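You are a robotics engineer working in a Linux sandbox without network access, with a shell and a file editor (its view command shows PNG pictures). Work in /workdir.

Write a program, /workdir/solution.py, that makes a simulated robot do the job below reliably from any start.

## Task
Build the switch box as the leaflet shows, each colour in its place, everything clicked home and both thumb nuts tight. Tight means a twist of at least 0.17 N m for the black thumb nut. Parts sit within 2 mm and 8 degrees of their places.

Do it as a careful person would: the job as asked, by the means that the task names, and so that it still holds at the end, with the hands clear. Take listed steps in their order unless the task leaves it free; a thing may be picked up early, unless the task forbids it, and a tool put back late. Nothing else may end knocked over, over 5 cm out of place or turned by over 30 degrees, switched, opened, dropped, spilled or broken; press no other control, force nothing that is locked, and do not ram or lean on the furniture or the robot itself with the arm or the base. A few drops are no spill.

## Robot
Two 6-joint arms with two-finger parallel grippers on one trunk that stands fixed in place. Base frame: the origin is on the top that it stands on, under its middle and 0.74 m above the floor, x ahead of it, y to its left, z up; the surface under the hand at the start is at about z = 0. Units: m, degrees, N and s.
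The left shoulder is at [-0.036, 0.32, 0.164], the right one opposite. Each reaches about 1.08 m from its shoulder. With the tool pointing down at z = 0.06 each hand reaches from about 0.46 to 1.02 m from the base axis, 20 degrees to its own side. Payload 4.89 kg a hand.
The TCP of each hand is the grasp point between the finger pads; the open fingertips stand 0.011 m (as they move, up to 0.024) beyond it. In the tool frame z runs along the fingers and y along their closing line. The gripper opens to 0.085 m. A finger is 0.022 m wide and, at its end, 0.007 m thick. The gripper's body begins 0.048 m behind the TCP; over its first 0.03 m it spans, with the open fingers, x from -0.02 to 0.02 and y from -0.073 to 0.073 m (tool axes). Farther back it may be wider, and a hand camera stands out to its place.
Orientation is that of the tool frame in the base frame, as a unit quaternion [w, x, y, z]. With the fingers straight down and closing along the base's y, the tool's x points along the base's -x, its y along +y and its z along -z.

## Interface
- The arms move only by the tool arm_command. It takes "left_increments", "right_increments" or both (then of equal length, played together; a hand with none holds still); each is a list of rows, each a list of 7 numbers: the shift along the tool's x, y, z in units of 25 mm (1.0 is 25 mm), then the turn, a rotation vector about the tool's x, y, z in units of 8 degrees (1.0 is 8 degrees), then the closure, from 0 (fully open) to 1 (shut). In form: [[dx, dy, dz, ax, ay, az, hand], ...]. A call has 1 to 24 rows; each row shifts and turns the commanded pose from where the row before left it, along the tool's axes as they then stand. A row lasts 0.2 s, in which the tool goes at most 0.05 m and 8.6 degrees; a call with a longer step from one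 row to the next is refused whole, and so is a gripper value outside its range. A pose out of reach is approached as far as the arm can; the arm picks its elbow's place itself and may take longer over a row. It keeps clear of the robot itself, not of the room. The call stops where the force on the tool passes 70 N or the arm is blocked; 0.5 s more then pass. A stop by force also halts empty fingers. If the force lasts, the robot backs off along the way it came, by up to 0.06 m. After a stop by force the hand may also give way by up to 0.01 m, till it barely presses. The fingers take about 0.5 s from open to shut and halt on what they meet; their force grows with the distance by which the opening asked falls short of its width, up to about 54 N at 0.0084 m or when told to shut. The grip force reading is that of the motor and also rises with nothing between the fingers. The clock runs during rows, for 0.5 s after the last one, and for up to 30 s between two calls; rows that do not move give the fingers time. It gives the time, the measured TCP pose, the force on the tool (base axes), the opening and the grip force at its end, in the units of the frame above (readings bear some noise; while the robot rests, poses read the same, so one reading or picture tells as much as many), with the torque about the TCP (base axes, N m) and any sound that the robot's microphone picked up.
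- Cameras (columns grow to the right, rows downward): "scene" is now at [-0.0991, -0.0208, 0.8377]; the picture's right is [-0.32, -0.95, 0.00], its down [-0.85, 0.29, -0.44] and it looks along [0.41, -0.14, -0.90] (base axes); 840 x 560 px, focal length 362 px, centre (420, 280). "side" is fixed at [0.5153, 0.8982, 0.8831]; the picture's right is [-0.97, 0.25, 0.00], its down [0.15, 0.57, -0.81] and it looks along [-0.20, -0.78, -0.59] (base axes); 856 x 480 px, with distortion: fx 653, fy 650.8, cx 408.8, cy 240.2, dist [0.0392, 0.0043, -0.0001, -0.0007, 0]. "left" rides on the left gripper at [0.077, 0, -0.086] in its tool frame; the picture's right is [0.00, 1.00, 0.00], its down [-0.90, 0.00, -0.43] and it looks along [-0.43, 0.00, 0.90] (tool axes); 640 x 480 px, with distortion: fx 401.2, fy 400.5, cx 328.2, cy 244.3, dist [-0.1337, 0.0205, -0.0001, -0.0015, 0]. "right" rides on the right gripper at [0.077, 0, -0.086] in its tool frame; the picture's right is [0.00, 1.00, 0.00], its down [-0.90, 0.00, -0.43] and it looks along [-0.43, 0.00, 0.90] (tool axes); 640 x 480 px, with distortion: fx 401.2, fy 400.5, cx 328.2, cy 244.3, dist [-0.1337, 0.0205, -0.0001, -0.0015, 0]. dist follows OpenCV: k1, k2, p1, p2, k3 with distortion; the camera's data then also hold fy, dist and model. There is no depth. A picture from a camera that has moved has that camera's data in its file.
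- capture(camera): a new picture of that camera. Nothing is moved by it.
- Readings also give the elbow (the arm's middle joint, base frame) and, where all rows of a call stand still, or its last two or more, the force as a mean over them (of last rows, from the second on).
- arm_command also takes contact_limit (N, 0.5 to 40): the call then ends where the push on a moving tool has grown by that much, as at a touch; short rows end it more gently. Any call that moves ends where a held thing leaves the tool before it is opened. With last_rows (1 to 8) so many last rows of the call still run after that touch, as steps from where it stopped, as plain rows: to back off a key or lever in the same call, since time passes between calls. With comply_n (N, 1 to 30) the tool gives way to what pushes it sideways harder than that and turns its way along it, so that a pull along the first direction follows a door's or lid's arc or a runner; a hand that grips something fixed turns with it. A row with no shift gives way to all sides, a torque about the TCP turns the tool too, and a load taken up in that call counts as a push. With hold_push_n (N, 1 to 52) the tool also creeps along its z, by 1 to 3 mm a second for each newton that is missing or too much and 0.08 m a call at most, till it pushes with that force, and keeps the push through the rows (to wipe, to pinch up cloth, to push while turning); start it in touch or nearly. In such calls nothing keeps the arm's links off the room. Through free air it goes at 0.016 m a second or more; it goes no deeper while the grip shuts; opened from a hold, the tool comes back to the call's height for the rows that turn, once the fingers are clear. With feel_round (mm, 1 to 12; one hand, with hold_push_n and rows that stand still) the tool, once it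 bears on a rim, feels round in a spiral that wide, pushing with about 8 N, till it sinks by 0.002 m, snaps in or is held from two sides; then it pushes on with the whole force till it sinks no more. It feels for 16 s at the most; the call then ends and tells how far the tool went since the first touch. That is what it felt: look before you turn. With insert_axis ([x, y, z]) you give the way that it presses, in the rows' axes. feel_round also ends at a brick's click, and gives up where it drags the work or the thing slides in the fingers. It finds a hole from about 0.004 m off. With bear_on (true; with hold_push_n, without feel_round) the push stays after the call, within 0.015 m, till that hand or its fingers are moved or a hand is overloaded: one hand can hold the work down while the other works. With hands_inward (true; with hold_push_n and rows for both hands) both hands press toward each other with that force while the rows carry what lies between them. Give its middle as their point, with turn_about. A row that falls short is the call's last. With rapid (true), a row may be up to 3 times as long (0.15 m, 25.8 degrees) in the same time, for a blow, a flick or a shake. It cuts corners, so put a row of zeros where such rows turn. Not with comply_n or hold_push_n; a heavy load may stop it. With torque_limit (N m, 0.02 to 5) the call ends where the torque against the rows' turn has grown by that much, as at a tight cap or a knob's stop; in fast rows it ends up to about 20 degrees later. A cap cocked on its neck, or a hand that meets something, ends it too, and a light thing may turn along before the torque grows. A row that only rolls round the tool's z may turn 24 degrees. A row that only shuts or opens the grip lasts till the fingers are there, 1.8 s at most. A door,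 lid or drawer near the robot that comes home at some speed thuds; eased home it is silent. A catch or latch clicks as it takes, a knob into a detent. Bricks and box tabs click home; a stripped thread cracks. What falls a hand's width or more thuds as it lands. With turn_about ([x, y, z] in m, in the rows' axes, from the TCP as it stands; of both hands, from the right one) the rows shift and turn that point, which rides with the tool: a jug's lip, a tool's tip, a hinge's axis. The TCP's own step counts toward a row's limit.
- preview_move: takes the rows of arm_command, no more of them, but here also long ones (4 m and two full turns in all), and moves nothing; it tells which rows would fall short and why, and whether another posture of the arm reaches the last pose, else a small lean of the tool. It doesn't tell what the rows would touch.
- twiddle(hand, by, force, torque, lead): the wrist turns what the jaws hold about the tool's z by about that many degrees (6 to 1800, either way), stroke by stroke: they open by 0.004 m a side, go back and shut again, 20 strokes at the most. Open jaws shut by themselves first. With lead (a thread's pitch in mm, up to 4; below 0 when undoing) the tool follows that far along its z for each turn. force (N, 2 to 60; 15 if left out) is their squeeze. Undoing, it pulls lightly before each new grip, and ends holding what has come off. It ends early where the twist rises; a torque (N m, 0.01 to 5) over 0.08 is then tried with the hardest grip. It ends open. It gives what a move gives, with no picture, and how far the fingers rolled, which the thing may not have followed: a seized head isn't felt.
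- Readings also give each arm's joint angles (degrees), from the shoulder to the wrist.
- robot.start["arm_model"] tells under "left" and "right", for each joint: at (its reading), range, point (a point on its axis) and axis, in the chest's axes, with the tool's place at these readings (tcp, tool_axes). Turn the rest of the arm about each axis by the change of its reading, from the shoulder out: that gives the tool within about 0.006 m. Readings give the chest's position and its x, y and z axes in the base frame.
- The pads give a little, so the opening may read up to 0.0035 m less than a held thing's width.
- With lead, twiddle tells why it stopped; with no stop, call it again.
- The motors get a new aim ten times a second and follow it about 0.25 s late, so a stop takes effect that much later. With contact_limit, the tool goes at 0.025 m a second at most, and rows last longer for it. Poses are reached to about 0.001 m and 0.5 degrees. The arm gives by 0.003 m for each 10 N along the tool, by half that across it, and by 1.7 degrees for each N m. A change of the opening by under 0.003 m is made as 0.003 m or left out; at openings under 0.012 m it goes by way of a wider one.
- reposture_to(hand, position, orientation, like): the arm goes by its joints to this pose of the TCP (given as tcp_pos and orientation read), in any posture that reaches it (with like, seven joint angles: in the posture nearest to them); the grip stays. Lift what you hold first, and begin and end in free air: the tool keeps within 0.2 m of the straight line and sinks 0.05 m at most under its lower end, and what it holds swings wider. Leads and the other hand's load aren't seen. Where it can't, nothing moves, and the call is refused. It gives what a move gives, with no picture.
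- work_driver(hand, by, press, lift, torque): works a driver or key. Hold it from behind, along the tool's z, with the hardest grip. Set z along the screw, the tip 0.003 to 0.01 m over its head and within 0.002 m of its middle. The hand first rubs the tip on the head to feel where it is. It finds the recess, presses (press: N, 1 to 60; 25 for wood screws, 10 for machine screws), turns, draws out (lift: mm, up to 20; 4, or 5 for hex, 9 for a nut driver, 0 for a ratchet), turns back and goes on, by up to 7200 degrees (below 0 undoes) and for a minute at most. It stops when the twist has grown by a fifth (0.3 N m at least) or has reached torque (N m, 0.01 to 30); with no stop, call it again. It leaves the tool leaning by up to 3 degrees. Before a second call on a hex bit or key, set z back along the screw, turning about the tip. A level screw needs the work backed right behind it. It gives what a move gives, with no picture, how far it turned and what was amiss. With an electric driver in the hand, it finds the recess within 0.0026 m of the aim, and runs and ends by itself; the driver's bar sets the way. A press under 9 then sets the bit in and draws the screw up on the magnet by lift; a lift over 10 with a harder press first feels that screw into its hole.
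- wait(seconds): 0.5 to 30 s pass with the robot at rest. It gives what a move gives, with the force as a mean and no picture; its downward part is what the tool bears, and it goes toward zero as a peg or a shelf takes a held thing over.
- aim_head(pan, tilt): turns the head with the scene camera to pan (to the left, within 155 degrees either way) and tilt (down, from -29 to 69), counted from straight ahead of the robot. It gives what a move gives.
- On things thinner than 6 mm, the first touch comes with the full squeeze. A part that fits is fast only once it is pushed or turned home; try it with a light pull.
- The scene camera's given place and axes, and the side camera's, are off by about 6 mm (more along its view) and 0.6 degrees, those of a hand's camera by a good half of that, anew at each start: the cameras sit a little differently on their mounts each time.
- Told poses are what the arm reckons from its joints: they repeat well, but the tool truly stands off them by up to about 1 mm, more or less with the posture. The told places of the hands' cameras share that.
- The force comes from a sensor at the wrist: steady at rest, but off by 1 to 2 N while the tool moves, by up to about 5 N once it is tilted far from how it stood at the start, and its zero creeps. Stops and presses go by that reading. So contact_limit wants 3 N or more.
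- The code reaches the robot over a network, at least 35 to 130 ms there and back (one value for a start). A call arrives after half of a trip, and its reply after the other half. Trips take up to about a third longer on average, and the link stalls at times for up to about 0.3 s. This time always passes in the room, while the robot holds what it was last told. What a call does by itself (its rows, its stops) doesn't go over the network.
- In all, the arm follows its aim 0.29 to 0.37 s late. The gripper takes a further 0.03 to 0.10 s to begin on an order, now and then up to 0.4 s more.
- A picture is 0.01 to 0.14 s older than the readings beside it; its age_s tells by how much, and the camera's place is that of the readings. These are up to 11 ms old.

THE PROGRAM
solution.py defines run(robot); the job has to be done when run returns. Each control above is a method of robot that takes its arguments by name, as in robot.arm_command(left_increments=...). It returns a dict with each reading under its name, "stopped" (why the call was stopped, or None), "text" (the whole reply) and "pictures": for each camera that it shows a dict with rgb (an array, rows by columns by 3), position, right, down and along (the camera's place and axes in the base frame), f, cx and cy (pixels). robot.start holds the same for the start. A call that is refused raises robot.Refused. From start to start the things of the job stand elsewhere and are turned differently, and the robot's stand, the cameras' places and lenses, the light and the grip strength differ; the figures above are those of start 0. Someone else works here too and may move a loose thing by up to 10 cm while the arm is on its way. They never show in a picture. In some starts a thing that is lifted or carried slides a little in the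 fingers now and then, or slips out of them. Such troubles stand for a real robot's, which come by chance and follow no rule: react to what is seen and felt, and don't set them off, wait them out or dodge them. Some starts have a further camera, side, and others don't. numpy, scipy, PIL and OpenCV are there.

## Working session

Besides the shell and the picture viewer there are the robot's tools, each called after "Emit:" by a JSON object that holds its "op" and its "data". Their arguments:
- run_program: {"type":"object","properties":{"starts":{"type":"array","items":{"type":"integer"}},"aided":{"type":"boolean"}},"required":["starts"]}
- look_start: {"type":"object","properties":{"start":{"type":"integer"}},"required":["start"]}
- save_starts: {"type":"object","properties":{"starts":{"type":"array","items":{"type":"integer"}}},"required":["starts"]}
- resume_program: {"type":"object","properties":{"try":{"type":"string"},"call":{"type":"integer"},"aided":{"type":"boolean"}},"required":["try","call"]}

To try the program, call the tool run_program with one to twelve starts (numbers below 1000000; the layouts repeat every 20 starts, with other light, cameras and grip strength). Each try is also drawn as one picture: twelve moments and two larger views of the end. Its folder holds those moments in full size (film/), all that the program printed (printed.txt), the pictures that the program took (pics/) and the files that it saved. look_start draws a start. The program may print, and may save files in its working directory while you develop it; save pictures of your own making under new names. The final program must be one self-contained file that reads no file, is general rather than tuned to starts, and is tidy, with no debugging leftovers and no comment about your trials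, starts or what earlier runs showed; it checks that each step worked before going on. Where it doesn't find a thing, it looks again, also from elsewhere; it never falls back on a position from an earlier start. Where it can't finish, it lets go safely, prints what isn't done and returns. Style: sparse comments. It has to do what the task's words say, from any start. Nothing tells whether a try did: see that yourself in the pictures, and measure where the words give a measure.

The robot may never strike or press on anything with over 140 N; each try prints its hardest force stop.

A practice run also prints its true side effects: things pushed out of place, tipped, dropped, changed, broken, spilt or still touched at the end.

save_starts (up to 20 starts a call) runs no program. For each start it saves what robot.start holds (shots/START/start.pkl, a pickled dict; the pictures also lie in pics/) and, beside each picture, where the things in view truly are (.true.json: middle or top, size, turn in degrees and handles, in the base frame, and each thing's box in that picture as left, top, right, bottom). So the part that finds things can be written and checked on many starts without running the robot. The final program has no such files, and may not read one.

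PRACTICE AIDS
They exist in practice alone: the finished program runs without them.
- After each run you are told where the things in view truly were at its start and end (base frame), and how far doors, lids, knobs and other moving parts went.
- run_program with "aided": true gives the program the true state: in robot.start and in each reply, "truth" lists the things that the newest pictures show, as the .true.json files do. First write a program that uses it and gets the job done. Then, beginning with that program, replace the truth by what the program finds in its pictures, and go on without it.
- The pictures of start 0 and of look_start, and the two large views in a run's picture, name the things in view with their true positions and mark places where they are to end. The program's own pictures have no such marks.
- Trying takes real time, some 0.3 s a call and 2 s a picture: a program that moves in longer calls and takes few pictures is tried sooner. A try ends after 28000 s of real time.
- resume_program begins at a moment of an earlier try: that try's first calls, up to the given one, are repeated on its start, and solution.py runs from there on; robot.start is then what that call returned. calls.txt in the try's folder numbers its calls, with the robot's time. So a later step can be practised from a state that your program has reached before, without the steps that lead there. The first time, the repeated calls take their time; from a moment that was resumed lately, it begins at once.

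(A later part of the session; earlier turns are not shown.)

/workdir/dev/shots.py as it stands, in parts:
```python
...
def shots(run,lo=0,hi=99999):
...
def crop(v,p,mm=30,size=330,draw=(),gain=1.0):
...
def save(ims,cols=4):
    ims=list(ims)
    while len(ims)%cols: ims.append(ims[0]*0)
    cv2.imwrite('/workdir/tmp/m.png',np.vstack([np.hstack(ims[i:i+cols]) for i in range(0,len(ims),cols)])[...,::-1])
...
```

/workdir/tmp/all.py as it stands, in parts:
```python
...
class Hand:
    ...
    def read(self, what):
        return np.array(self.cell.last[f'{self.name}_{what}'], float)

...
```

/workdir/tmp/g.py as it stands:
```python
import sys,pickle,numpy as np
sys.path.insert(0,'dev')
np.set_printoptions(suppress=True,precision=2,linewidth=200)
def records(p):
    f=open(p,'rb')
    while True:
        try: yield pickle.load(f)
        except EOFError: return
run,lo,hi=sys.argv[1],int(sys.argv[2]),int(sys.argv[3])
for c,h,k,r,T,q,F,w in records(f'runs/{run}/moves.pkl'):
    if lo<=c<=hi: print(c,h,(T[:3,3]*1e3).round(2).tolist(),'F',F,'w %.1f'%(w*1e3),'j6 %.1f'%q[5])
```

```bash
cd /workdir; cut -c1-200 runs/030_start48/log.txt | grep -v -E "register|=====.*blue" | head -150
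```

```text
 165.6 #113 ===== red fuse [268. 121.  16.]
 165.6 #113  any_pick red fuse -> pick right w18.2 o23.2 tilt1 p[-2.5 -0.  25.4] cpu 0.1
 167.9 #115   spot rfuse 0.39
 167.9 #115  any_pick red fuse -> None cpu 0.1
 174.0 #118   spot rfuse 0.36
 174.0 #118  any_pick red fuse -> pick left w18.2 o23.2 tilt0 p[ 2.6  0.  25.4] cpu 0.1
 177.2 #120  confirm False merit 0.38 0.10 change [0. 0. 0.] at [268.1 120.4  15.3] low 13.1 up [ 1.   -0.01  0.08]
 177.2 #120  any_pick red fuse -> pick left w18.2 o23.2 tilt0 p[ 2.6  0.  25.4] cpu 0.1
 179.3 #122   spot rfuse 0.38
 179.3 #122  any_pick red fuse -> pick left w18.2 o23.2 tilt2 p[ 1.8  0.  25.7] cpu 0.1
 181.8 #124  confirm False merit 0.41 0.08 change [0. 0. 0.] at [268.3 120.8  15.7] low 13.1 up [1.   0.04 0.07]
 181.8 #124  any_pick red fuse -> pick left w18.2 o23.2 tilt2 p[ 1.8  0.  25.7] cpu 0.1
 184.0 #126   spot rfuse 0.41
 184.0 #126  any_pick red fuse -> pick left w18.2 o23.2 tilt1 p[ 1.8  0.  25.4] cpu 0.1
 186.5 #128  confirm False merit 0.44 0.10 change [0. 0. 0.] at [268.3 120.7  15.2] low 13.0 up [1.   0.01 0.06]
 186.5 #128  any_pick red fuse -> pick left w18.2 o23.2 tilt1 p[ 1.8  0.  25.4] cpu 0.1
 188.8 #130   spot rfuse 0.46
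 188.8 #130  any_pick red fuse -> None cpu 0.1
 203.2 #137  drag red fuse left -> None cpu 0.0
 203.2 #137  any_pick red fuse -> pick left w18.2 o29.2 tilt1 p[ 7.2  0.  23. ] cpu 0.1
 204.6 #139   spot rfuse 0.01
 204.6 #139  locate red fuse -> False cpu 0.3
 204.6 #139   spot rfuse 0.50
 204.6 #139  any_pick red fuse -> pick left w18.2 o29.2 tilt4 p[ 2.6  0.  25.9] cpu 0.1
 207.6 #141  confirm True merit 0.55 0.29 change [ 0.3 -0.5 -1.9] at [265.7 121.5  13.1] low 9.1 up [ 0.98 -0.21  0.07]
 207.6 #141  adjusted red fuse -> None cpu 0.0
 207.6 #141  any_pick red fuse -> None cpu 0.0
 209.3 #143   spot rfuse 0.51
 209.3 #143 pick_up red fuse TROUBLE it could not be sighted
 209.3 #143 SETBACK red fuse it could not be sighted
 214.8 #147    spot rfuse 0.58
 214.8 #147  search red fuse -> None cpu 0.7
 214.8 #147 recover red fuse -> None cpu 0.7
 214.8 #147 ===== red fuse [266. 121.   7.]
 214.8 #147  any_pick red fuse -> None cpu 0.1
 218.7 #149   spot rfuse 0.47
 218.7 #149  any_pick red fuse -> None cpu 0.1
 235.8 #154   spot rfuse 0.58
 235.8 #154  any_pick red fuse -> None cpu 0.1
 235.8 #154 pick_up red fuse TROUBLE no way to grip it
 235.8 #154 SETBACK red fuse no way to grip it
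 242.7 #158    spot rfuse 0.44
 242.7 #158  search red fuse -> None cpu 0.8
 242.7 #158 recover red fuse -> None cpu 0.8
 242.7 #158 ===== red fuse [265. 121.   7.]
 242.7 #158  any_pick red fuse -> None cpu 0.1
 247.4 #160    drive right -> False cpu 0.0
 247.4 #160   step_aside right -> False cpu 0.1
 249.9 #162    drive right -> False cpu 0.0
 249.9 #162   step_aside right -> False cpu 0.4
 260.2 #166   spot rfuse 0.42
 260.2 #166  any_pick red fuse -> None cpu 0.2
 260.2 #166 pick_up red fuse TROUBLE no way to grip it
 260.2 #166 SETBACK red fuse no way to grip it
 268.9 #170    spot rfuse 0.58
 268.9 #170  search red fuse -> None cpu 0.8
 268.9 #170 recover red fuse -> None cpu 0.8
 268.9 #170 ===== red fuse [265. 122.   6.]
 268.9 #170  any_pick red fuse -> None cpu 0.1
 273.6 #172    drive right -> False cpu 0.0
 273.6 #172   step_aside right -> False cpu 0.1
 276.5 #174   spot rfuse 0.43
 276.5 #174  any_pick red fuse -> None cpu 0.2
 283.1 #177   spot rfuse 0.53
 283.1 #177  any_pick red fuse -> None cpu 0.1
 283.1 #177 pick_up red fuse TROUBLE no way to grip it
 283.1 #177 SETBACK red fuse no way to grip it
 330.7 #207   spot rfuse 0.32 yfuse 0.57 bfuse 0.59 rrelay 0.49 fnut 0.63 snut 0.51 mmeter 0.55 rrocker 0.42 grocker 0.48 yrocker 0.41 brocker 0.47 rlamp 0.35 glamp 0.38 ylamp 0.38 blamp 0.37
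 330.7 #207  take_stock -> None cpu 18.4
 330.7 #207 recover red fuse -> None cpu 18.4
 330.7 #207 ===== red fuse [265. 122.  12.]
 330.7 #207  any_pick red fuse -> None cpu 0.0
 350.8 #209   spot rfuse 0.46
 350.8 #209  any_pick red fuse -> None cpu 0.1
 366.4 #216  drag red fuse left -> None cpu 0.1
 366.4 #216  any_pick red fuse -> pick right w18.2 o29.2 tilt14 p[ 8.   0.  23.1] cpu 0.1
 376.5 #220   spot rfuse 0.02
 376.5 #220  locate red fuse -> False cpu 0.2
 376.5 #220   spot rfuse 0.48
 376.5 #220  any_pick red fuse -> None cpu 0.1
 381.7 #222    drive right -> False cpu 0.0
 381.7 #222   step_aside right -> False cpu 0.1
 386.3 #224   spot rfuse 0.37
 386.3 #224  any_pick red fuse -> None cpu 0.1
 398.3 #231  drag red fuse left -> None cpu 0.0
 398.3 #231  any_pick red fuse -> pick left w18.2 o23.2 tilt0 p[-6.4 -0.  22.9] cpu 0.1
 402.2 #233   spot rfuse 0.01
 402.2 #233  locate red fuse -> False cpu 0.3
 402.2 #233   spot rfuse 0.55
 402.2 #233  any_pick red fuse -> pick right w18.2 o29.2 tilt5 p[ 8.   0.  23.5] cpu 0.1
 409.8 #237   spot rfuse 0.54
 409.8 #237  any_pick red fuse -> None cpu 0.1
 418.2 #240    drive right -> False cpu 0.0
 418.2 #240   step_aside right -> False cpu 0.2
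 422.1 #242   spot rfuse 0.46
 422.1 #242  any_pick red fuse -> None cpu 0.1
 436.5 #249  drag red fuse left -> None cpu 0.1
 436.5 #249  any_pick red fuse -> pick right w18.2 o29.2 tilt7 p[ 2.6  0.  23.8] cpu 0.0
 443.4 #252   spot rfuse 0.03
 443.4 #252  locate red fuse -> False cpu 0.3
 443.4 #252   spot rfuse 0.61
 443.4 #252  any_pick red fuse -> None cpu 0.1
 450.9 #255   spot rfuse 0.58
 450.9 #255  any_pick red fuse -> None cpu 0.1
 463.5 #262  drag red fuse left -> None cpu 0.1
 463.5 #262 pick_up red fuse TROUBLE it could not be sighted
 463.5 #262 SETBACK red fuse it could not be sighted
 470.2 #266    spot rfuse 0.36
 470.2 #266  search red fuse -> None cpu 1.1
 470.2 #266 recover red fuse -> None cpu 1.1
 470.2 #266 ===== red fuse [264. 131.   6.]
 470.2 #266  any_pick red fuse -> pick right w18.2 o23.2 tilt0 p[ 7.2  0.  22.9] cpu 0.1
 476.1 #268    drive left -> False cpu 0.0
 476.1 #268   step_aside left -> False cpu 0.2
 480.6 #270   spot rfuse 0.50
 480.6 #270  any_pick red fuse -> pick right w18.8 o29.8 tilt0 p[20.8  0.  22.8] cpu 0.1
 483.9 #272  confirm True merit 0.50 0.28 change [ 0.3 -0.1  0.4] at [262.7 124.4   6.5] low 4.3 up [1.   0.   0.06]
 493.1 #279  lift 29.5 41.0:-4(0,0) 80.5:-4(0,0)
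 493.1 #279 pick_up red fuse -> right cpu 1.5
 493.1 #280 gauge right 1 merit 0.30 change [ 1.33 -0.07 -0.97  0.33 -2.55 -0.28] w 18.4
 493.1 #280 suits right red fuse -> False cpu 0.0
 493.1 #280  meeting right red fuse -> None cpu 0.0
 493.1 #280 hand_over right red fuse -> False cpu 0.0
 500.3 #285 put_down right -> None cpu 0.2
 500.3 #285  any_pick red fuse -> pick right w18.2 o29.2 tilt0 p[-7.2 -0.  23.9] cpu 0.1
 502.5 #287   spot rfuse 0.84
 502.5 #287  any_pick red fuse -> pick right w18.2 o29.2 tilt0 p[-6.4 -0.  22.9] cpu 0.1
 510.2 #290  confirm True merit 0.85 0.69 change [ 0.2 -0.2  0.5] at [392.3  32.7   2.6] low 0.4 up [1.   0.   0.05]
 519.5 #297  lift 24.6 36.3:-2(-0,1) 76.4:-3(-0,1)
 519.5 #297 pick_up red fuse -> right cpu 0.8
 519.5 #298 gauge right 1 merit 0.56 change [-0.16 -0.06 -0.94  0.08 -1.36  0.36] w 18.4
 519.5 #298 suits right red fuse -> False cpu 0.0
 528.0 #302  gauge right 2 merit 0.70 change [-0.24  0.01  0.23  0.03  0.3  -0.04] w 18.4
 534.8 #307 hand_over right red fuse -> True cpu 0.3
 534.8 #308 gauge left 1 merit 0.35 change [-0.41 -0.03 -0.39  0.06 -0.05 -0.02] w 5.3
 540.4 #310    ! stopped in row 12 (left hand): the held thing left the tool; the commanded pose is now the measured one
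 540.4 #310 drive left TROUBLE it slipped out of the fingers
 540.4 #310 SETBACK red fuse it slipped out of the fingers
 548.8 #315    spot rfuse 0.29
 548.8 #315   locate red fuse -> False cpu 0.4
 597.2 #347    spot rfuse 0.01 yfuse 0.58 bfuse 0.61 rrelay 0.49 fnut 0.61 snut 0.52 mmeter 0.60 rrocker 0.43 grocker 0.45 yrocker 0.40 brocker 0.46 rlamp 0.36 glamp 0.39 ylamp 0.38 blamp 0.37
 597.2 #347   take_stock -> None cpu 19.6
 597.2 #347  search red fuse TROUBLE it is not in sight
 597.2 #347 recover red fuse TROUBLE it is not in sight
 597.2 #347 recover red fuse -> None cpu 0.0
 597.2 #347 ===== red fuse None
 660.3 #377    spot rfuse 0.10 yfuse 0.59 bfuse 0.58 rrelay 0.50 fnut 0.62 snut 0.49 mmeter 0.59 rrocker 0.44 grocker 0.44 yrocker 0.38 brocker 0.45 rlamp 0.36 glamp 0.39 ylamp 0.37 blamp 0.37
 660.3 #377   take_stock -> None cpu 18.9
 660.3 #377  search red fuse TROUBLE it is not in sight
 660.3 #377 pick_up red fuse TROUBLE it is not in sight
```

```bash
cd /workdir; cat dev/pic.py; cat dev/shots.py; python3 dev/pic.py 030_start48 311 347 0.189,0.164,0.009 50 8; python3 tmp/g.py 030_start48 305 312
```

```text
# pic.py run lo hi 'thing name'|x,y,z(mm) [mm] [max] [draw 0/1]: crops round a thing with its model
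import sys; sys.path.insert(0,'/workdir/dev')
from shots import *
a=sys.argv; vs=shots(a[1],int(a[2]),int(a[3])); mm=float(a[5]) if len(a)>5 else 30; n=int(a[6]) if len(a)>6 else 8; dr=len(a)<=7 or a[7]=='1'
ims=[]
for v in vs:
    if ',' in a[4]: p=np.array(eval(a[4]))*MM; d=()
    else:
        t=v.by[a[4]]
        if t.T is None: continue
        p=t.centre; d=[(t.shape,t.T)]*dr
    if v.shows(p[None],Boxes())[0]: ims.append(crop(v,p,mm,draw=d))
save(ims[:n]); print(len(ims))
import pickle,glob,cv2,numpy as np,sys
code=''.join(open(f).read() for f in sorted(glob.glob('/workdir/src/[a-z]_*.py'))); open('/workdir/tmp/all.py','w').write(code)
exec(compile(code,'/workdir/tmp/all.py','exec'))
np.set_printoptions(suppress=True,precision=2,linewidth=200)
def records(f):
    with open(f,'rb') as h:
        while True:
            try: yield pickle.load(h)
            except EOFError: return
def rundir(run): return sorted(glob.glob('/workdir/runs/%s*'%run))[-1]
def shots(run,lo=0,hi=99999):
    out=[]
    for r in records(rundir(run)+'/shots.pkl'):
        if lo<=r['call']<=hi:
            v=View.__new__(View); v.__dict__.update(r['view']); v.screens=Boxes(**r['view']['screens']); v.rgb=cv2.imdecode(r['png'],1); v.call=r['call']; v.hand=r['hand']
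            v.things=[Thing('chassis',CHASSIS),Thing('cover',COVER,seat=(0,0,PLATE)),Thing('tray',TRAY)]+make_parts()
            for t,(T,g,p) in zip(v.things,r['things']):
                t.T,t.grip,t.placed=T,g,p
                for h in r['hands']:
                    if h[4]==t.name: t.T=h[0]@g
            v.hands=r['hands']; v.by={t.name:t for t in v.things}; out.append(v)
    return out
def crop(v,p,mm=30,size=330,draw=(),gain=1.0):
    c=v.project(p); r=mm*.401/norm(v.eye-p); sc=size/2/r
    up=v.project(p+.001*Z)-c; a=np.arctan2(up[0],-up[1]) if abs(unit(v.eye-p)[2])<.9 else 0
    R=np.array([[np.cos(a),np.sin(a)],[-np.sin(a),np.cos(a)]])*sc; M=np.c_[R,size/2-R@c]
    im=cv2.warpAffine(v.rgb,M,(size,size),flags=cv2.INTER_CUBIC); im=np.clip(255*(im*(gain*120/v.mat[1])/255)**.8,0,255).astype(np.uint8)
    for shape,T in draw:
        q,_,w=outline(v,shape,T,v.screens)
        for x in (v.project(apply(T,q))@R.T+M[:,2])*16: cv2.circle(im,(int(x[0]),int(x[1])),9,(255,0,255),-1,cv2.LINE_AA,4)
    cv2.putText(im,'%d %s'%(v.call,v.hand),(2,13),0,.5,(255,255,0),1); return im
def save(ims,cols=4):
    ims=list(ims)
    while len(ims)%cols: ims.append(ims[0]*0)
    cv2.imwrite('/workdir/tmp/m.png',np.vstack([np.hstack(ims[i:i+cols]) for i in range(0,len(ims),cols)])[...,::-1])
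class Stub:
    class Refused(Exception): pass
def bench(run,v):
    """An Assembler in the state of this shot."""
    start=pickle.load(open('/workdir/shots/0/start.pkl','rb')); r=Stub(); r.start=start; b=Assembler(r)
    st=pickle.load(open(sorted(glob.glob(rundir(run)+'/state*.pkl'))[0],'rb'))
    b.furniture=Boxes(**st['furniture']); b.mat=Chart.__new__(Chart); b.mat.__dict__.update(st['mat']); b.last=dict(start)
    for t,s in zip(b.things,v.things): t.T,t.grip,t.placed=s.T,s.grip,s.placed
    for h,(T,w,q,mount,load) in zip(b.hands,v.hands):
        b.last.update({h.name+'_tcp_pos':T[:3,3],h.name+'_orientation':np.roll(Rotation.from_matrix(T[:3,:3]).as_quat(),1),h.name+'_grip_width':w,h.name+'_joint angles':np.insert(q,2,0)})
        h.aim,h.mount,h.load=T,mount,next((t for t in b.things if t.name==load),None)
    b.by={t.name:t for t in b.things}; return b
5
305 left [387.7, 234.5, 122.5] F [ 1.7 -0.2 -1. ] w 5.3 j6 -35.8
306 right [365.7, 198.5, 112.6] F [0.2 3.3 0.5] w 30.4 j6 -3.9
307 left [418.5, 265.0, 163.4] F [ 0.9 -1.5 -1.9] w 5.3 j6 -38.3
309 right [341.2, -102.7, 323.7] F [-0.1  0.7  0.7] w 30.4 j6 -4.2
310 left [220.3, 115.3, 120.1] F [ 0.3  0.3 -0.2] w 0.0 j6 -52.1
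311 left [220.0, 115.2, 170.0] F [ 0.3 -0.4 -0.7] w 0.0 j6 -52.0
312 left [227.4, 168.3, 371.3] F [ 0.5 -0.4 -0.7] w 0.0 j6 -52.2
```

```bash
cd /workdir; cat src/e_find.py; cat src/c_shapes.py
```

```text
# ---------------------------------------------------------------- finding things

# Each material is a path through (red against green, yellow against blue, log brightness) from plain to glaring.
TINTS = {
    'mat': [(-0.52, -0.06, -0.55), (-0.46, -0.05, 0.1)],
    'dark': [(-0.35, -0.06, -1.3), (0, 0, -1.4), (0, 0, -0.15)],
    'black': [(-0.1, 0, -2.2), (0, 0, -1.1)],
    'hole': [(-0.45, -0.05, -0.5), (-0.35, -0.05, -1.4), (0, 0, -1.6), (0, 0, -0.6)],
    'steel': [(-0.1, 0, 0.0), (0, 0, 0.9)],
    'grey': [(-0.15, -0.02, -0.4), (0, 0, 0.1), (0, 0, 0.6)],
    'stud': [(-0.3, -0.03, -0.5), (0, 0, 0), (0, 0, 0.8)],
    'wine': [(0.4, 0.18, -0.9), (0.2, 0.1, -0.3), (0.06, 0.03, 0.5)],
    'brass': [(0.1, 0.4, -0.6), (0.27, 0.53, 0), (0.2, 0.72, 0.2), (0.08, 0.25, 0.7)],
    'brown': [(0.3, 0.5, -0.7), (0.45, 0.6, -0.1), (0.15, 0.2, 0.45)],
    'red': [(0.8, 0.45, -0.8), (1.3, 0.7, -0.2), (0.35, 0.2, 0.35)],
    'yellow': [(0.05, 0.85, -0.5), (0.2, 1.08, 0.25), (0.08, 0.35, 0.65)],
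    'blue': [(-0.45, -0.75, -0.8), (-0.35, -0.97, -0.1), (-0.08, -0.28, 0.45)],
    'green': [(-0.8, 0.15, -0.8), (-0.92, 0.24, -0.3), (-0.3, 0.1, 0.3)],
}


def likeness(colours, material):
    """From 0 to 1, how well colours pass for a material."""
    r, g, b = np.moveaxis(colours, -1, 0)
    level = (r + g + b) / 3 + 0.1
    scale = np.array([0.1, 0.06 if material in ('mat', 'green') else 0.09, 0.25], np.float32)
    tint = np.stack([(r - g) / level, ((r + g) / 2 - b) / level, np.log(np.maximum(level, 0.05))], -1) / scale
    path = np.array(TINTS[material], np.float32) / scale
    gaps = []
    for a, c in zip(path, path[1:]):
        off = tint - a
        off -= np.clip(off @ (c - a) / dot(c - a, c - a), 0, 1)[..., None] * (c - a)
        gaps.append(np.einsum('...i,...i', off, off))
    return np.exp(-0.5 * np.min(gaps, 0))


def resemblance(sights, T):
    """How well the colours under a shape's faces suit their materials, from 0 to 1."""
    scores = {}
    for view, shape, parent, screens in sights:
        eye = apply(inv(parent @ T), view.eye)
        across = axes(X + 0.37 * Y, shape.middle - eye)[:, :2]
        points = shape.middle + (np.mgrid[-1:1:36j, -1:1:36j].reshape(2, -1).T * shape.radius) @ across.T
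        faces = shape.cast(eye, points - eye)
        points, faces = points[faces >= 0], faces[faces >= 0]
        rays = points - eye
        depth = (shape.offsets[faces] - shape.normals[faces] @ eye) / dot(shape.normals[faces], rays)
        points = apply(parent @ T, eye + depth[:, None] * rays)
        shown = view.shows(points, screens)
        for material in set(shape.materials[faces[shown]]):
            pixels = view.project(points[shown & (shape.materials[faces] == material)])
            scores.setdefault(material, []).extend(likeness(view.sample(view.colour, pixels[None])[0], material))
    weights = [len(values) ** 0.5 for values in scores.values()]
    return float(np.exp(np.average([np.log(np.mean(v) + 0.02) for v in scores.values()], weights=weights))) if scores else 0.0


def edge_field(image, faint):
    """Two channels that give the direction of edges and are near 1 in size wherever one is clear."""
    image = cv2.GaussianBlur(image, (0, 0), 0.6).reshape(*image.shape[:2], -1)
    gx, gy = np.gradient(image, axis=(0, 1))
    size = (gx * gx + gy * gy).sum(-1) + faint ** 2
    return [(gx * gx - gy * gy).sum(-1) / size, (2 * gx * gy).sum(-1) / size]


class Chart:
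    """A patch of the bench from straight above, put together from the steepest views."""

    def __init__(self, views, low, high, pitch, height):
        self.low, self.pitch = np.array(low, float), pitch
        self.size = [fft.next_fast_len(int(n), True) for n in (np.array(high) - low) / pitch]
        grid = self.low + pitch * np.moveaxis(np.indices(self.size), 0, -1)
        self.points = np.dstack([grid, height(grid) if callable(height) else np.full(self.size, height)])
        total, weight, self.clear = 0, 1e-12, np.zeros(self.size, np.float32)
        for view in views:
            shown = view.shows(self.points[::3, ::3]).astype(np.float32)
            shown = cv2.resize(cv2.erode(shown, np.ones((3, 3))), None, fx=3, fy=3)[:self.size[0], :self.size[1]]
            if shown.any():
                colour = view.sample(view.colour, view.project(self.points))
                w = shown ** 4 * (unit(view.eye - self.points)[..., 2] ** 60 + 1e-7)
                total, weight = total + w[..., None] * colour, weight + w
                self.clear = np.maximum(self.clear, shown * likeness(colour, 'mat'))
        self.colour = (total / weight[..., None] if np.ndim(weight) else np.zeros((*self.size, 3))).astype(np.float32)
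        self.seen = np.broadcast_to(weight > 1e-9, self.size)
        self.edges = [fft.rfft2(e * self.seen) for e in edge_field(self.colour, 0.025 + 0.04 * self.colour.mean(-1))]
        self.spectrum = functools.cache(lambda material: fft.rfft2(likeness(self.colour, material) * self.seen))

    def correlate(self, spectra, layers):
        return fft.irfft2(sum(s * fft.rfft2(np.float32(layer), self.size).conj() for s, layer in zip(spectra, layers)), self.size)

    def match(self, shape, stance, yaws, count, where=True):
        """The best places for a shape in this stance: score, x, y and turn about the vertical."""
        n = int(shape.radius / self.pitch) + 3
        grid = np.moveaxis(np.mgrid[-3 * n - 1:3 * n + 2, -3 * n - 1:3 * n + 2], 0, -1).reshape(-1, 2) * self.pitch / 3
        faces = shape.cast(shape.middle + np.c_[grid, np.ones(len(grid))] @ stance, np.tile(-stance[2], (len(grid), 1)))
        names = shape.materials[faces].reshape(6 * n + 3, -1)
        materials = [m for m in sorted(set(names.flat)) if m]
        weights = np.array([(names == m).sum() for m in materials]) ** 0.4
        best, turns = np.full(self.size, -99, np.float32), np.zeros(self.size)
        for yaw in yaws:
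            spin = cv2.getRotationMatrix2D((3 * n + 1, 3 * n + 1), float(yaw), 1)
            masks = [cv2.resize(cv2.warpAffine(np.float32(names == m), spin, names.shape), (2 * n + 1,) * 2, interpolation=cv2.INTER_AREA)
                     for m in materials]
            field = edge_field(np.dstack(masks), 0.2)
            score = np.log(np.maximum(self.correlate(self.edges, field) / np.hypot(*field).sum(), 0.02))
            for m, mask, weight in zip(materials, masks, weights / weights.sum()):
                score += 1.5 * weight * np.log(abs(self.correlate([self.spectrum(m)], [mask / mask.sum()])) + 0.05)
            score = np.roll(score, (n, n), (0, 1))
            turns[score > best] = yaw
            best = np.maximum(best, score)
        peaks = np.argwhere((best == ndimage.maximum_filter(best, max(3, n // 2))) & self.seen & where)
        peaks = peaks[np.argsort(-best[tuple(peaks.T)])[:count]]
        return [(np.exp(best[i, j]), *self.points[i, j, :2], turns[i, j]) for i, j in peaks]


class Thing:
    """Something to find: its shape, the ways it may lie, and where it is."""

    def __init__(self, name, shape, stances=(), seat=(0, 0, 0)):
        self.name, self.kind, self.shape, self.stances = name, name.split()[-1], shape, stances
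        self.seat = frame(p=np.array(seat) * MM)
        self.round = self.kind in ('nut', 'lamp')
        self.T = self.grip = None
        self.entered = self.placed = False
        self.misses, self.turned = [], 0.0

    @property
    def centre(self):
        return apply(self.T, self.shape.middle)

    def credit(self, T):
        """Less than 1 for a pose at which the fingers have already failed to find the thing."""
        return 0.75 ** sum(norm((T - miss)[:3, 3]) < 0.002 and slant(T[:3, 2], miss[:3, 2]) < 10 for miss in self.misses)

    def resting(self, R, x, y, floor):
        T = frame(R, np.array([x, y, 0]) - R @ self.shape.middle)
        return moved(T, (floor - apply(T, self.shape.points)[:, 2].min()) * Z)


LEVEL, LOOSE, FIXED = (2.5, 2.5, 0.5, 1, 1, 8), (2.5, 2.5, 3, 7, 7, 8), (6, 6, 1, 0.2, 0.2, 3)


def best_views(views, shape, T, count, clutter):
    """The views that show most of a thing, and most steeply."""
    corners = apply(T, shape.boxes.corners().reshape(-1, 3))
    rated = []
    for view in views:
        way = view.eye - corners.mean(0)
        rated.append(view.shows(corners).mean() ** 3 * unit(way)[2] ** 2 / norm(way))
    return [(views[k], shape, np.eye(4), views[k].screens + clutter) for k in np.argsort(rated)[::-1][:count] if rated[k] > 0.15 * max(rated)]


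def refine(views, shape, T, spread, clutter=Boxes(), slack=0.8):
    """Fit a rough pose; returns its merit and the pose."""
    sights = best_views(views, shape, T, 3, clutter)
    if not sights:
        return 0.0, T
    wide = int(2 + 0.4 * spread[0] * 2.2 / norm(sights[0][0].eye - T[:3, 3]))
    T, share = fit(sights, T, spread, wide, slack, (2.5, 1.5, 1, 1))
    return share * resemblance(sights, T), T


def find_large(shape, views, height, yaws, low=(0, -0.7), high=(0.7, 0.7), z=0.0, pattern=None, clutter=Boxes()):
    """Merit and pose of a thing that stands level; its pattern lies at that height."""
    chart, pattern = Chart(views, low, high, 0.004, height + z), pattern or shape
    found = [refine(views, shape, flat(x, y, yaw + half, z) @ frame(p=-pattern.middle * [1, 1, 0]), FIXED, clutter)
             for _, x, y, yaw in chart.match(pattern, np.eye(3), yaws, 3) for half in ((0, 180) if len(yaws) > 30 else (0,))]
    return max(found, key=lambda f: f[0], default=(0.0, None))


def over(stand, points, margin=0.0):
    local = (np.asarray(points)[..., :2] - stand.T[:2, 3]) @ stand.T[:2, :2]
    return (abs(local) < stand.shape.size[:2] / 2 + margin).all(-1)


def top(stand):
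    return stand.T[2, 3] + {'tray': FOAM, 'chassis': PLATE, 'cover': DECK}[stand.kind] * MM


def floor(stands, points, margin=0.0):
    return np.max([over(stand, points, margin) * top(stand) for stand in stands] + [np.zeros(np.shape(points)[:-1])], 0)


def guesses(thing, stands, R, x, y):
    """The ways a part may rest at this spot, each with how far it may be off."""
    spot = np.array([x, y, 0])
    low = float(floor(stands, spot, -0.003))
    for height in {low, float(floor(stands, spot, 0.003))}:
        yield thing.resting(R, x, y, height), LEVEL
    for stand in stands:
        if over(stand, spot, -0.003):
            if stand.kind == 'chassis':
                yield from ((thing.resting(R, x, y, z * MM), LOOSE) for z in (PLATE + 2, SOCKET))
            elif R[2, 2] > 0.9 and thing.kind in ('fuse', 'rocker', 'relay'):
                yield thing.resting(R, x, y, top(stand) - 0.0065), (2.5, 2.5, 2, 3, 3, 8)
        elif over(stand, spot, thing.shape.radius) and top(stand) < low + 0.02:
            local = apply(inv(stand.T), spot) * [1, 1, 0]
            half = stand.shape.size * [0.5, 0.5, 0] - [0.003, 0.003, 0]
            away = stand.T[:3, :3] @ (local - np.clip(local, -half, half))
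            yield from ((thing.resting(turn(cross(Z, away), lean) @ R, x, y, low), LOOSE) for lean in (15, 30))


def candidates(thing, views, chart, stands, where, count, least=0.0):
    """Fitted poses of a part with their merits."""
    spots = [(score * weight, weight, turn(Z, yaw) @ stance, x, y) for stance, yaws, weight in thing.stances if weight >= least
             for score, x, y, yaw in chart.match(thing.shape, stance, yaws, count, where)]
    spots.sort(key=lambda spot: -spot[0])
    found = []
    for yaw, some in ((0, count), (12, 2), (-12, 2)):
        for score, weight, R, x, y in spots[:some]:
            for T, spread in guesses(thing, stands, turn(Z, yaw) @ R, x, y) if score > 0.3 * spots[0][0] else ():
                merit, T = refine(views, thing.shape, T, spread)
                found.append((merit * weight * (0.93 if spread is LOOSE else 1), T))
        if any(merit > 0.5 for merit, _ in found):
            break
    return found


def reads_upright(views, T):
    """Above zero if the meter's face reads 88.8 V from this side, below zero if from the other."""
    text = np.zeros((64, 160), np.float32)
    for x, y in itertools.product((27, 59, 107), (21, 42)):
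        cv2.ellipse(text, (x, y), (11, 10), 0, 0, 360, 1.0, 5)
    cv2.polylines(text, [np.array([(135, 39), (144, 59), (153, 39)])], False, 3.0, 4)
    grid = np.dstack([*np.meshgrid(np.linspace(-20, 20, 160), np.linspace(8, -8, 64)), np.full((64, 160), 3.5)]) * MM

    def detail(image):
        return unit((cv2.GaussianBlur(image, (0, 0), 3) - cv2.GaussianBlur(image, (0, 0), 12)).ravel())

    faces = [view.sample(view.colour, view.project(apply(T, grid))).sum(-1) for view in views if view.shows(apply(T, grid[::9, ::9])).all()]
    return sum(detail(face) @ (detail(text) - detail(text)[::-1]) for face in faces)


def make_parts():
    """The small parts in the leaflet's order, with the ways they may lie and their seats."""
    full, half = range(0, 360, 15), range(0, 180, 15)
    up, down, deck = np.eye(3), turn(X, 180), PLATE + DECK
    flanks = [(turn(X, 88), full, 0.8), (turn(X, -88), full, 0.8)]
    fuses = [Thing(f'{c} fuse', fuse(c), [(turn(Y, -87), full, 1), (up, half, 0.9), flanks[0]], (x, 0, SOCKET)) for c, x in FUSE_X.items()]
    relay = Thing('relay', RELAY, [(turn(X, 90), full, 1), (turn(X, -90), full, 0.97), (turn(Y, 90), full, 0.8),
                                   (turn(Y, -90), full, 0.8), (down, full, 0.8), (up, half, 0.7)], (-52, 0, SOCKET))
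    nuts = [Thing(f'{k} nut', NUT, [(up, [0], 1), (down, [0], 0.97), (turn(X, 90), full, 0.8)], (x, 0, deck))
            for k, x in (('first', -97), ('second', 97))]
    meter = Thing('meter', METER, [(up, range(0, 180, 10), 1), (down, half, 0.7), *flanks], (-52, 0, deck))
    rockers = [Thing(f'{c} rocker', rocker(c), [(turn(Y, -84), full, 1), (turn(Y, 84), full, 0.97), (up, full, 0.9), *flanks], (x, -9, deck))
               for c, x in PANEL_X.items()]
    lamps = [Thing(f'{c} lamp', lamp(c), [(turn(Y, -84), full, 1), (up, [0], 0.8)], (x, 17, deck)) for c, x in PANEL_X.items()]
    return [*fuses, relay, *nuts, meter, *rockers, *lamps]


# ---------------------------------------------------------------- shapes of the things (millimetres)

def block(x0, x1, y0, y1, z0, z1):
    return np.array(list(itertools.product((x0, x1), (y0, y1), (z0, z1))), float)


def slab(long, wide, z0, z1, x=0.0, y=0.0):
    return block(x - long / 2, x + long / 2, y - wide / 2, y + wide / 2, z0, z1)


def lathe(profile, x=0.0, y=0.0, sides=16):
    """From pairs of diameter and height."""
    a = (np.arange(sides) + 0.5) * 2 * np.pi / sides
    r = (1 + 1 / np.cos(np.pi / sides)) / 4
    return np.array([(x + d * r * np.cos(t), y + d * r * np.sin(t), z) for d, z in profile for t in a])


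class Shape:
    """Convex solids, each with its material. Marks take up no room; stains have no clear edge either."""

    def __init__(self, solids, marks=(), stains=()):
        planes, edges, sides, self.spans, self.materials = [], [], [], [], []
        for k, (material, points) in enumerate([*solids, *marks, *stains]):
            hull = ConvexHull(points * MM)
            _, pick, face = np.unique(hull.equations.round(6) + 0.0, axis=0, return_index=True, return_inverse=True)
            for i, j in itertools.product(range(len(face)), range(3)):
                if face[i] < face[hull.neighbors[i, j]] and k < len(solids) + len(marks):
                    edges.append(hull.points[np.delete(hull.simplices[i], j)])
                    sides.append(len(planes) + face[[i, hull.neighbors[i, j]]])
            self.spans.append(slice(len(planes), len(planes) + len(pick)))
            self.materials += [material] * len(pick)
            planes += list(hull.equations[pick])
        self.normals, self.offsets = np.array(planes)[:, :3], -np.array(planes)[:, 3]
        self.edges, self.sides, self.materials = np.array(edges), np.array(sides), np.array(self.materials + [''])
        self.points = np.concatenate([points for _, points in solids]) * MM
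        self.boxes = Boxes.spans([np.c_[points.min(0), points.max(0)] for _, points in solids])
        self.middle = (self.points.min(0) + self.points.max(0)) / 2
        self.size = np.ptp(self.points, axis=0)
        self.radius = norm(self.points - self.middle).max()

    def cast(self, eyes, rays):
        """The face that each ray meets first, or -1."""
        room = (self.offsets[:, None] - self.normals @ np.reshape(eyes, (-1, 3)).T).astype(np.float32)
        slope = self.normals.astype(np.float32) @ rays.T.astype(np.float32)
        slope[slope == 0] = 1e-9
        far = room / slope
        enter, leave = np.where(slope < 0, far, 0), np.where(slope > 0, far, 9)
        depth, face = np.full(len(rays), 9.0), np.full(len(rays), -1)
        for span in self.spans:
            first = enter[span].max(0)
            hit = np.flatnonzero((first < leave[span].min(0)) & (first < depth))
            depth[hit], face[hit] = first[hit], span.start + enter[span][:, hit].argmax(0)
        return face


PLATE, SOCKET, DECK, STUD, FOAM = 4.3, 14.0, 56.0, 71.5, 13.0
FUSE_X = {'blue': -10, 'red': 14, 'yellow': 38, 'brown': 62}
PANEL_X = {'red': -4, 'green': 20, 'yellow': 44, 'blue': 68}

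CHASSIS = Shape([('steel', slab(250.2, 59.4, 0, PLATE)), ('dark', slab(28, 22, PLATE, SOCKET, -52)),
                 ('brown', block(-38, 68.2, 14, 19, PLATE, PLATE + 1.5))]
                + [('dark', slab(12, 26, PLATE, SOCKET, x)) for x in FUSE_X.values()]
                + [('stud', lathe([(4.8, PLATE), (4.8, STUD)], x, sides=10)) for x in (-97, 97)])
COVER = Shape([('grey', slab(220, 56, 0, DECK))],
              [('hole', slab(45.5, 26.4, DECK, DECK + 0.02, -52))]
              + [('hole', slab(12.8, 18.8, DECK, DECK + 0.02, x, -9)) for x in PANEL_X.values()]
              + [('hole', lathe([(10, DECK), (10, DECK + 0.02)], x, 17)) for x in PANEL_X.values()]
              + [('hole', lathe([(6, DECK), (6, DECK + 0.02)], x, sides=10)) for x in (-97, 97)])
TRAY = Shape([('steel', slab(208.7, 137, 0, FOAM - 1)), ('dark', slab(203.3, 131.6, 1, FOAM))])
LEAFLET = Shape([('grey', np.r_[block(0, 2, -210, 210, 0, 0), block(148, 150, -210, 210, 257, 257)])])
RELAY = Shape([('dark', slab(22.4, 15, 0, 24.7)), ('brass', slab(6.1, 0.8, -7.3, 0, 6.05))]
              + [('brass', slab(0.8, 5, -7.3, 0, -7.05, y)) for y in (-4.2, 4.2)])
NUT = Shape([('dark', lathe([(24.7, 5.8), (24.7, 14.9), (22.6, 16)], sides=24)), ('brass', lathe([(13, 0), (13, 5.8)]))],
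            [('black', lathe([(5.6, -0.02), (5.6, 16.02)], sides=10))])
METER = Shape([('dark', slab(47.7, 28.9, 0, 3.5)), ('dark', slab(45, 26, -17.3, 0))], stains=[('wine', slab(40, 21, 3.5, 3.52))])


def fuse(colour):
    return Shape([(colour, slab(4, 18.2, 0, 10.2)), (colour, slab(4.9, 18.8, 10.2, 12.2))]
                 + [('steel', np.r_[slab(0.7, 5.1, -5.4, 0, 0, y), slab(0.3, 3.4, -6.4, 0, 0, y)]) for y in (-4.65, 4.65)])


def rocker(colour):
    key = np.array([(x, y, z) for x in (-4.9, 4.9) for y, z in ((-6.9, 2), (7.4, 2), (-7.3, 4.7), (6.6, 7.3))])
    return Shape([('dark', slab(12.3, 18.4, -14, 0)), ('dark', slab(15, 20.9, 0, 2)), (colour, key)]
                 + [('steel', slab(4.7, 0.8, -20, -14, 0, y)) for y in (-3.5, 3.5)])


def lamp(colour):
    return Shape([('dark', lathe([(8, -17.1), (9.6, -15.6), (9.6, 0)])), ('stud', lathe([(12.6, 0), (12.6, 2.1)])),
                  (colour, lathe([(10.7, 2.1), (10.7, 8.2), (8.9, 10.6), (4, 11.5)]))])


def pads(width):
    h, t = width / 2 / MM + 0.05, tip(width) / MM
    rim = [(k * (6 + 5.1 * np.cos(a)), t - 5.1 + 5.1 * np.sin(a)) for k in (-1, 1) for a in np.linspace(0, np.pi / 2, 6)]
    return Shape([(material, np.array([(x, k * (h + y), z) for x, z in rim + [(-11.1, t - 37.6), (11.1, t - 37.6)] for y in depths]))
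                  for k in (-1, 1) for material, depths in (('dark', (0, 1.55)), ('grey', (1.55, 6.5)))])
```

View /workdir/tmp/m.png

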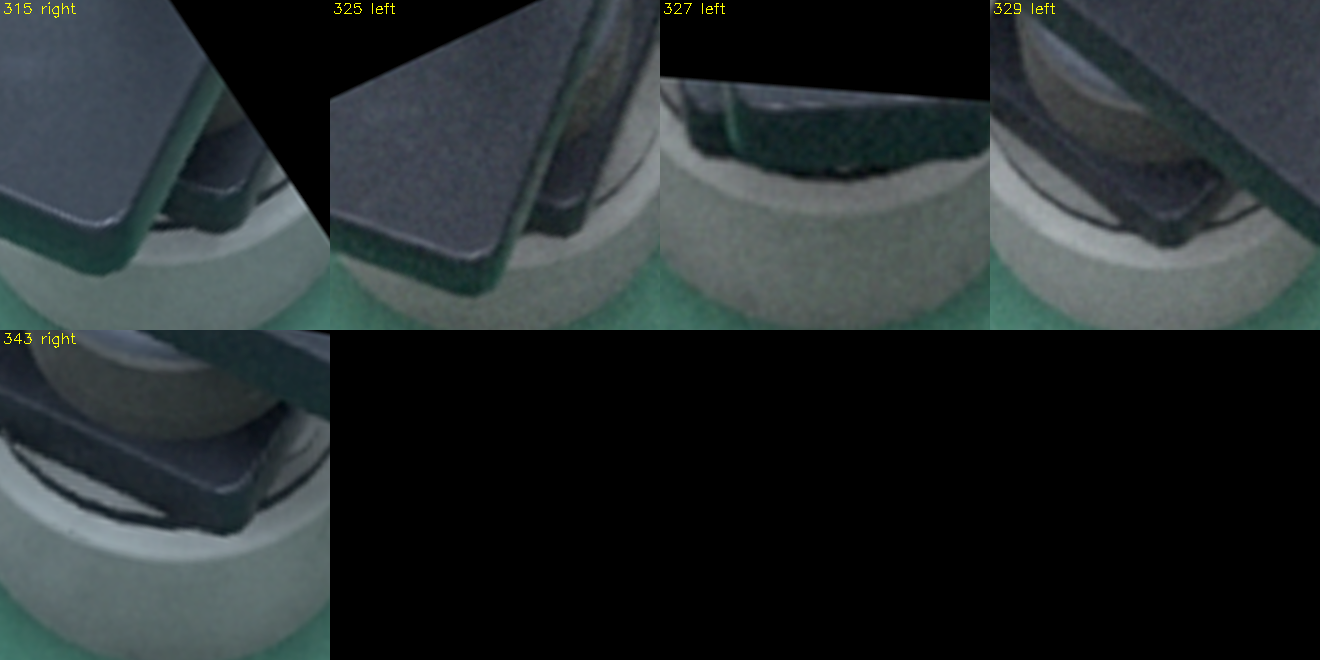

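```bash
cd /workdir; python3 dev/pic.py 030_start48 311 347 189,164,9 35 8
```

```text
8
```

View /workdir/tmp/m.png

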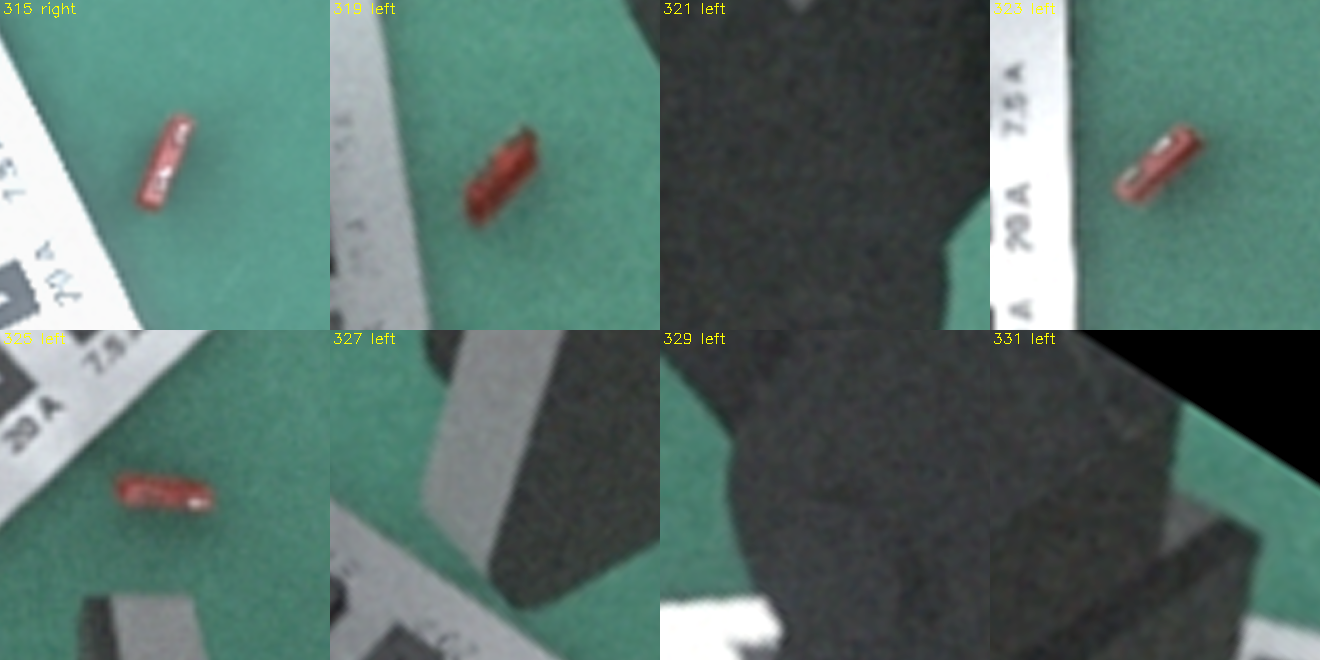

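```bash
cd /workdir; python3 tmp/g.py 030_start48 131 137; python3 tmp/g.py 030_start48 210 216;  python3 tmp/g.py 030_start48 225 231; python3 tmp/g.py 030_start48 243 249; python3 tmp/g.py 030_start48 256 262; python3 - <<'E'
exec(open('dev/shots.py').read())
vs=shots('030_start48',113,272); ims=[]
for v in vs:
    if v.call in (115,120,130,139,143,209,220,224,233,242,252,270):
        t=v.by['red fuse']; ims.append(crop(v,np.array([.265,.121,.007]),32,draw=[]))
save(ims)
E
```

```text
131 left [268.4, 120.2, 87.0] F [0.  0.5 0.4] w 0.0 j6 73.7
132 left [267.6, 120.7, 48.5] F [-0.4 -0.3  0.5] w 0.0 j6 73.7
133 left [268.4, 120.6, 42.0] F [ 0.6 -0.4  1.3] w 0.0 j6 73.7
134 left [268.2, 120.9, 41.6] F [ 1.4 -0.4  4.9] w 0.0 j6 73.4
135 left [230.2, 186.5, 39.8] F [-0.2  0.   0.2] w 0.0 j6 66.0
136 left [230.3, 186.6, 45.1] F [ 0.  -0.2 -0.6] w 0.0 j6 66.0
137 left [230.4, 186.6, 85.9] F [ 0.1  0.4 -0.5] w 0.0 j6 66.0
210 left [265.2, 120.9, 86.2] F [ 0.5 -0.1  0.5] w 0.0 j6 114.2
211 left [266.2, 121.0, 49.8] F [0.3 0.  0.2] w 0.0 j6 113.9
212 left [266.3, 120.8, 40.6] F [0.4 0.2 1.1] w 0.0 j6 113.9
213 left [266.4, 120.8, 40.5] F [-0.3  0.7  3. ] w 0.0 j6 113.9
214 left [266.0, 196.0, 39.1] F [ 0.5 -0.6  0.1] w 0.0 j6 101.4
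215 left [265.9, 196.2, 44.2] F [-0.5 -0.4 -0.3] w 0.0 j6 101.4
216 left [266.5, 196.3, 84.5] F [ 0.  -0.1 -1. ] w 0.0 j6 101.3
225 left [273.2, 113.6, 77.4] F [-0.8  0.3 -0.1] w 0.0 j6 -20.0
226 left [265.1, 126.9, 43.2] F [-0.4  0.2 -0.1] w 0.0 j6 -20.7
227 left [265.5, 126.4, 42.0] F [-0.3  0.9  1.1] w 0.0 j6 -20.7
228 left [265.6, 126.4, 41.7] F [-0.5  1.4  2.7] w 0.0 j6 -20.7
229 left [265.1, 176.5, 40.2] F [-0.2 -0.2 -0.4] w 0.0 j6 -26.3
230 left [264.9, 176.4, 45.8] F [-0.4  0.1 -0.3] w 0.0 j6 -26.3
231 left [271.8, 164.1, 83.1] F [-0.5  0.  -0.7] w 0.0 j6 -25.4
243 left [272.5, 114.7, 82.2] F [-0.7 -0.2  0.3] w 0.0 j6 -20.1
244 left [266.3, 128.0, 48.6] F [-0.4  0.   0.1] w 0.0 j6 -20.6
245 left [265.8, 128.4, 41.3] F [-0.4  0.7  0.2] w 0.0 j6 -20.6
246 left [266.0, 128.3, 40.9] F [-0.2  2.   3.1] w 0.0 j6 -20.5
247 left [228.4, 193.0, 39.1] F [0.1 0.  0.1] w 0.0 j6 -25.0
248 left [228.2, 193.1, 44.4] F [-0.5  0.3 -0.3] w 0.0 j6 -25.0
249 left [235.2, 180.6, 82.2] F [-0.1  0.2 -0.9] w 0.0 j6 -24.0
256 left [276.1, 118.4, 76.8] F [0.  0.2 0. ] w 0.0 j6 -5.2
257 left [264.6, 129.4, 43.6] F [ 0.1 -0.4 -0.3] w 0.0 j6 -5.5
258 left [265.0, 129.1, 35.2] F [-0.5 -0.1  0.8] w 0.0 j6 -5.5
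259 left [265.0, 129.1, 35.0] F [-1.1  0.5  3. ] w 0.0 j6 -5.5
260 left [252.4, 151.1, 33.9] F [-0.2 -0.4 -0.6] w 0.0 j6 -7.1
261 left [252.3, 151.3, 38.9] F [-0.2  0.  -1. ] w 0.0 j6 -7.0
262 left [262.5, 141.7, 76.7] F [-0.3  0.6 -1.5] w 0.0 j6 -6.8
```

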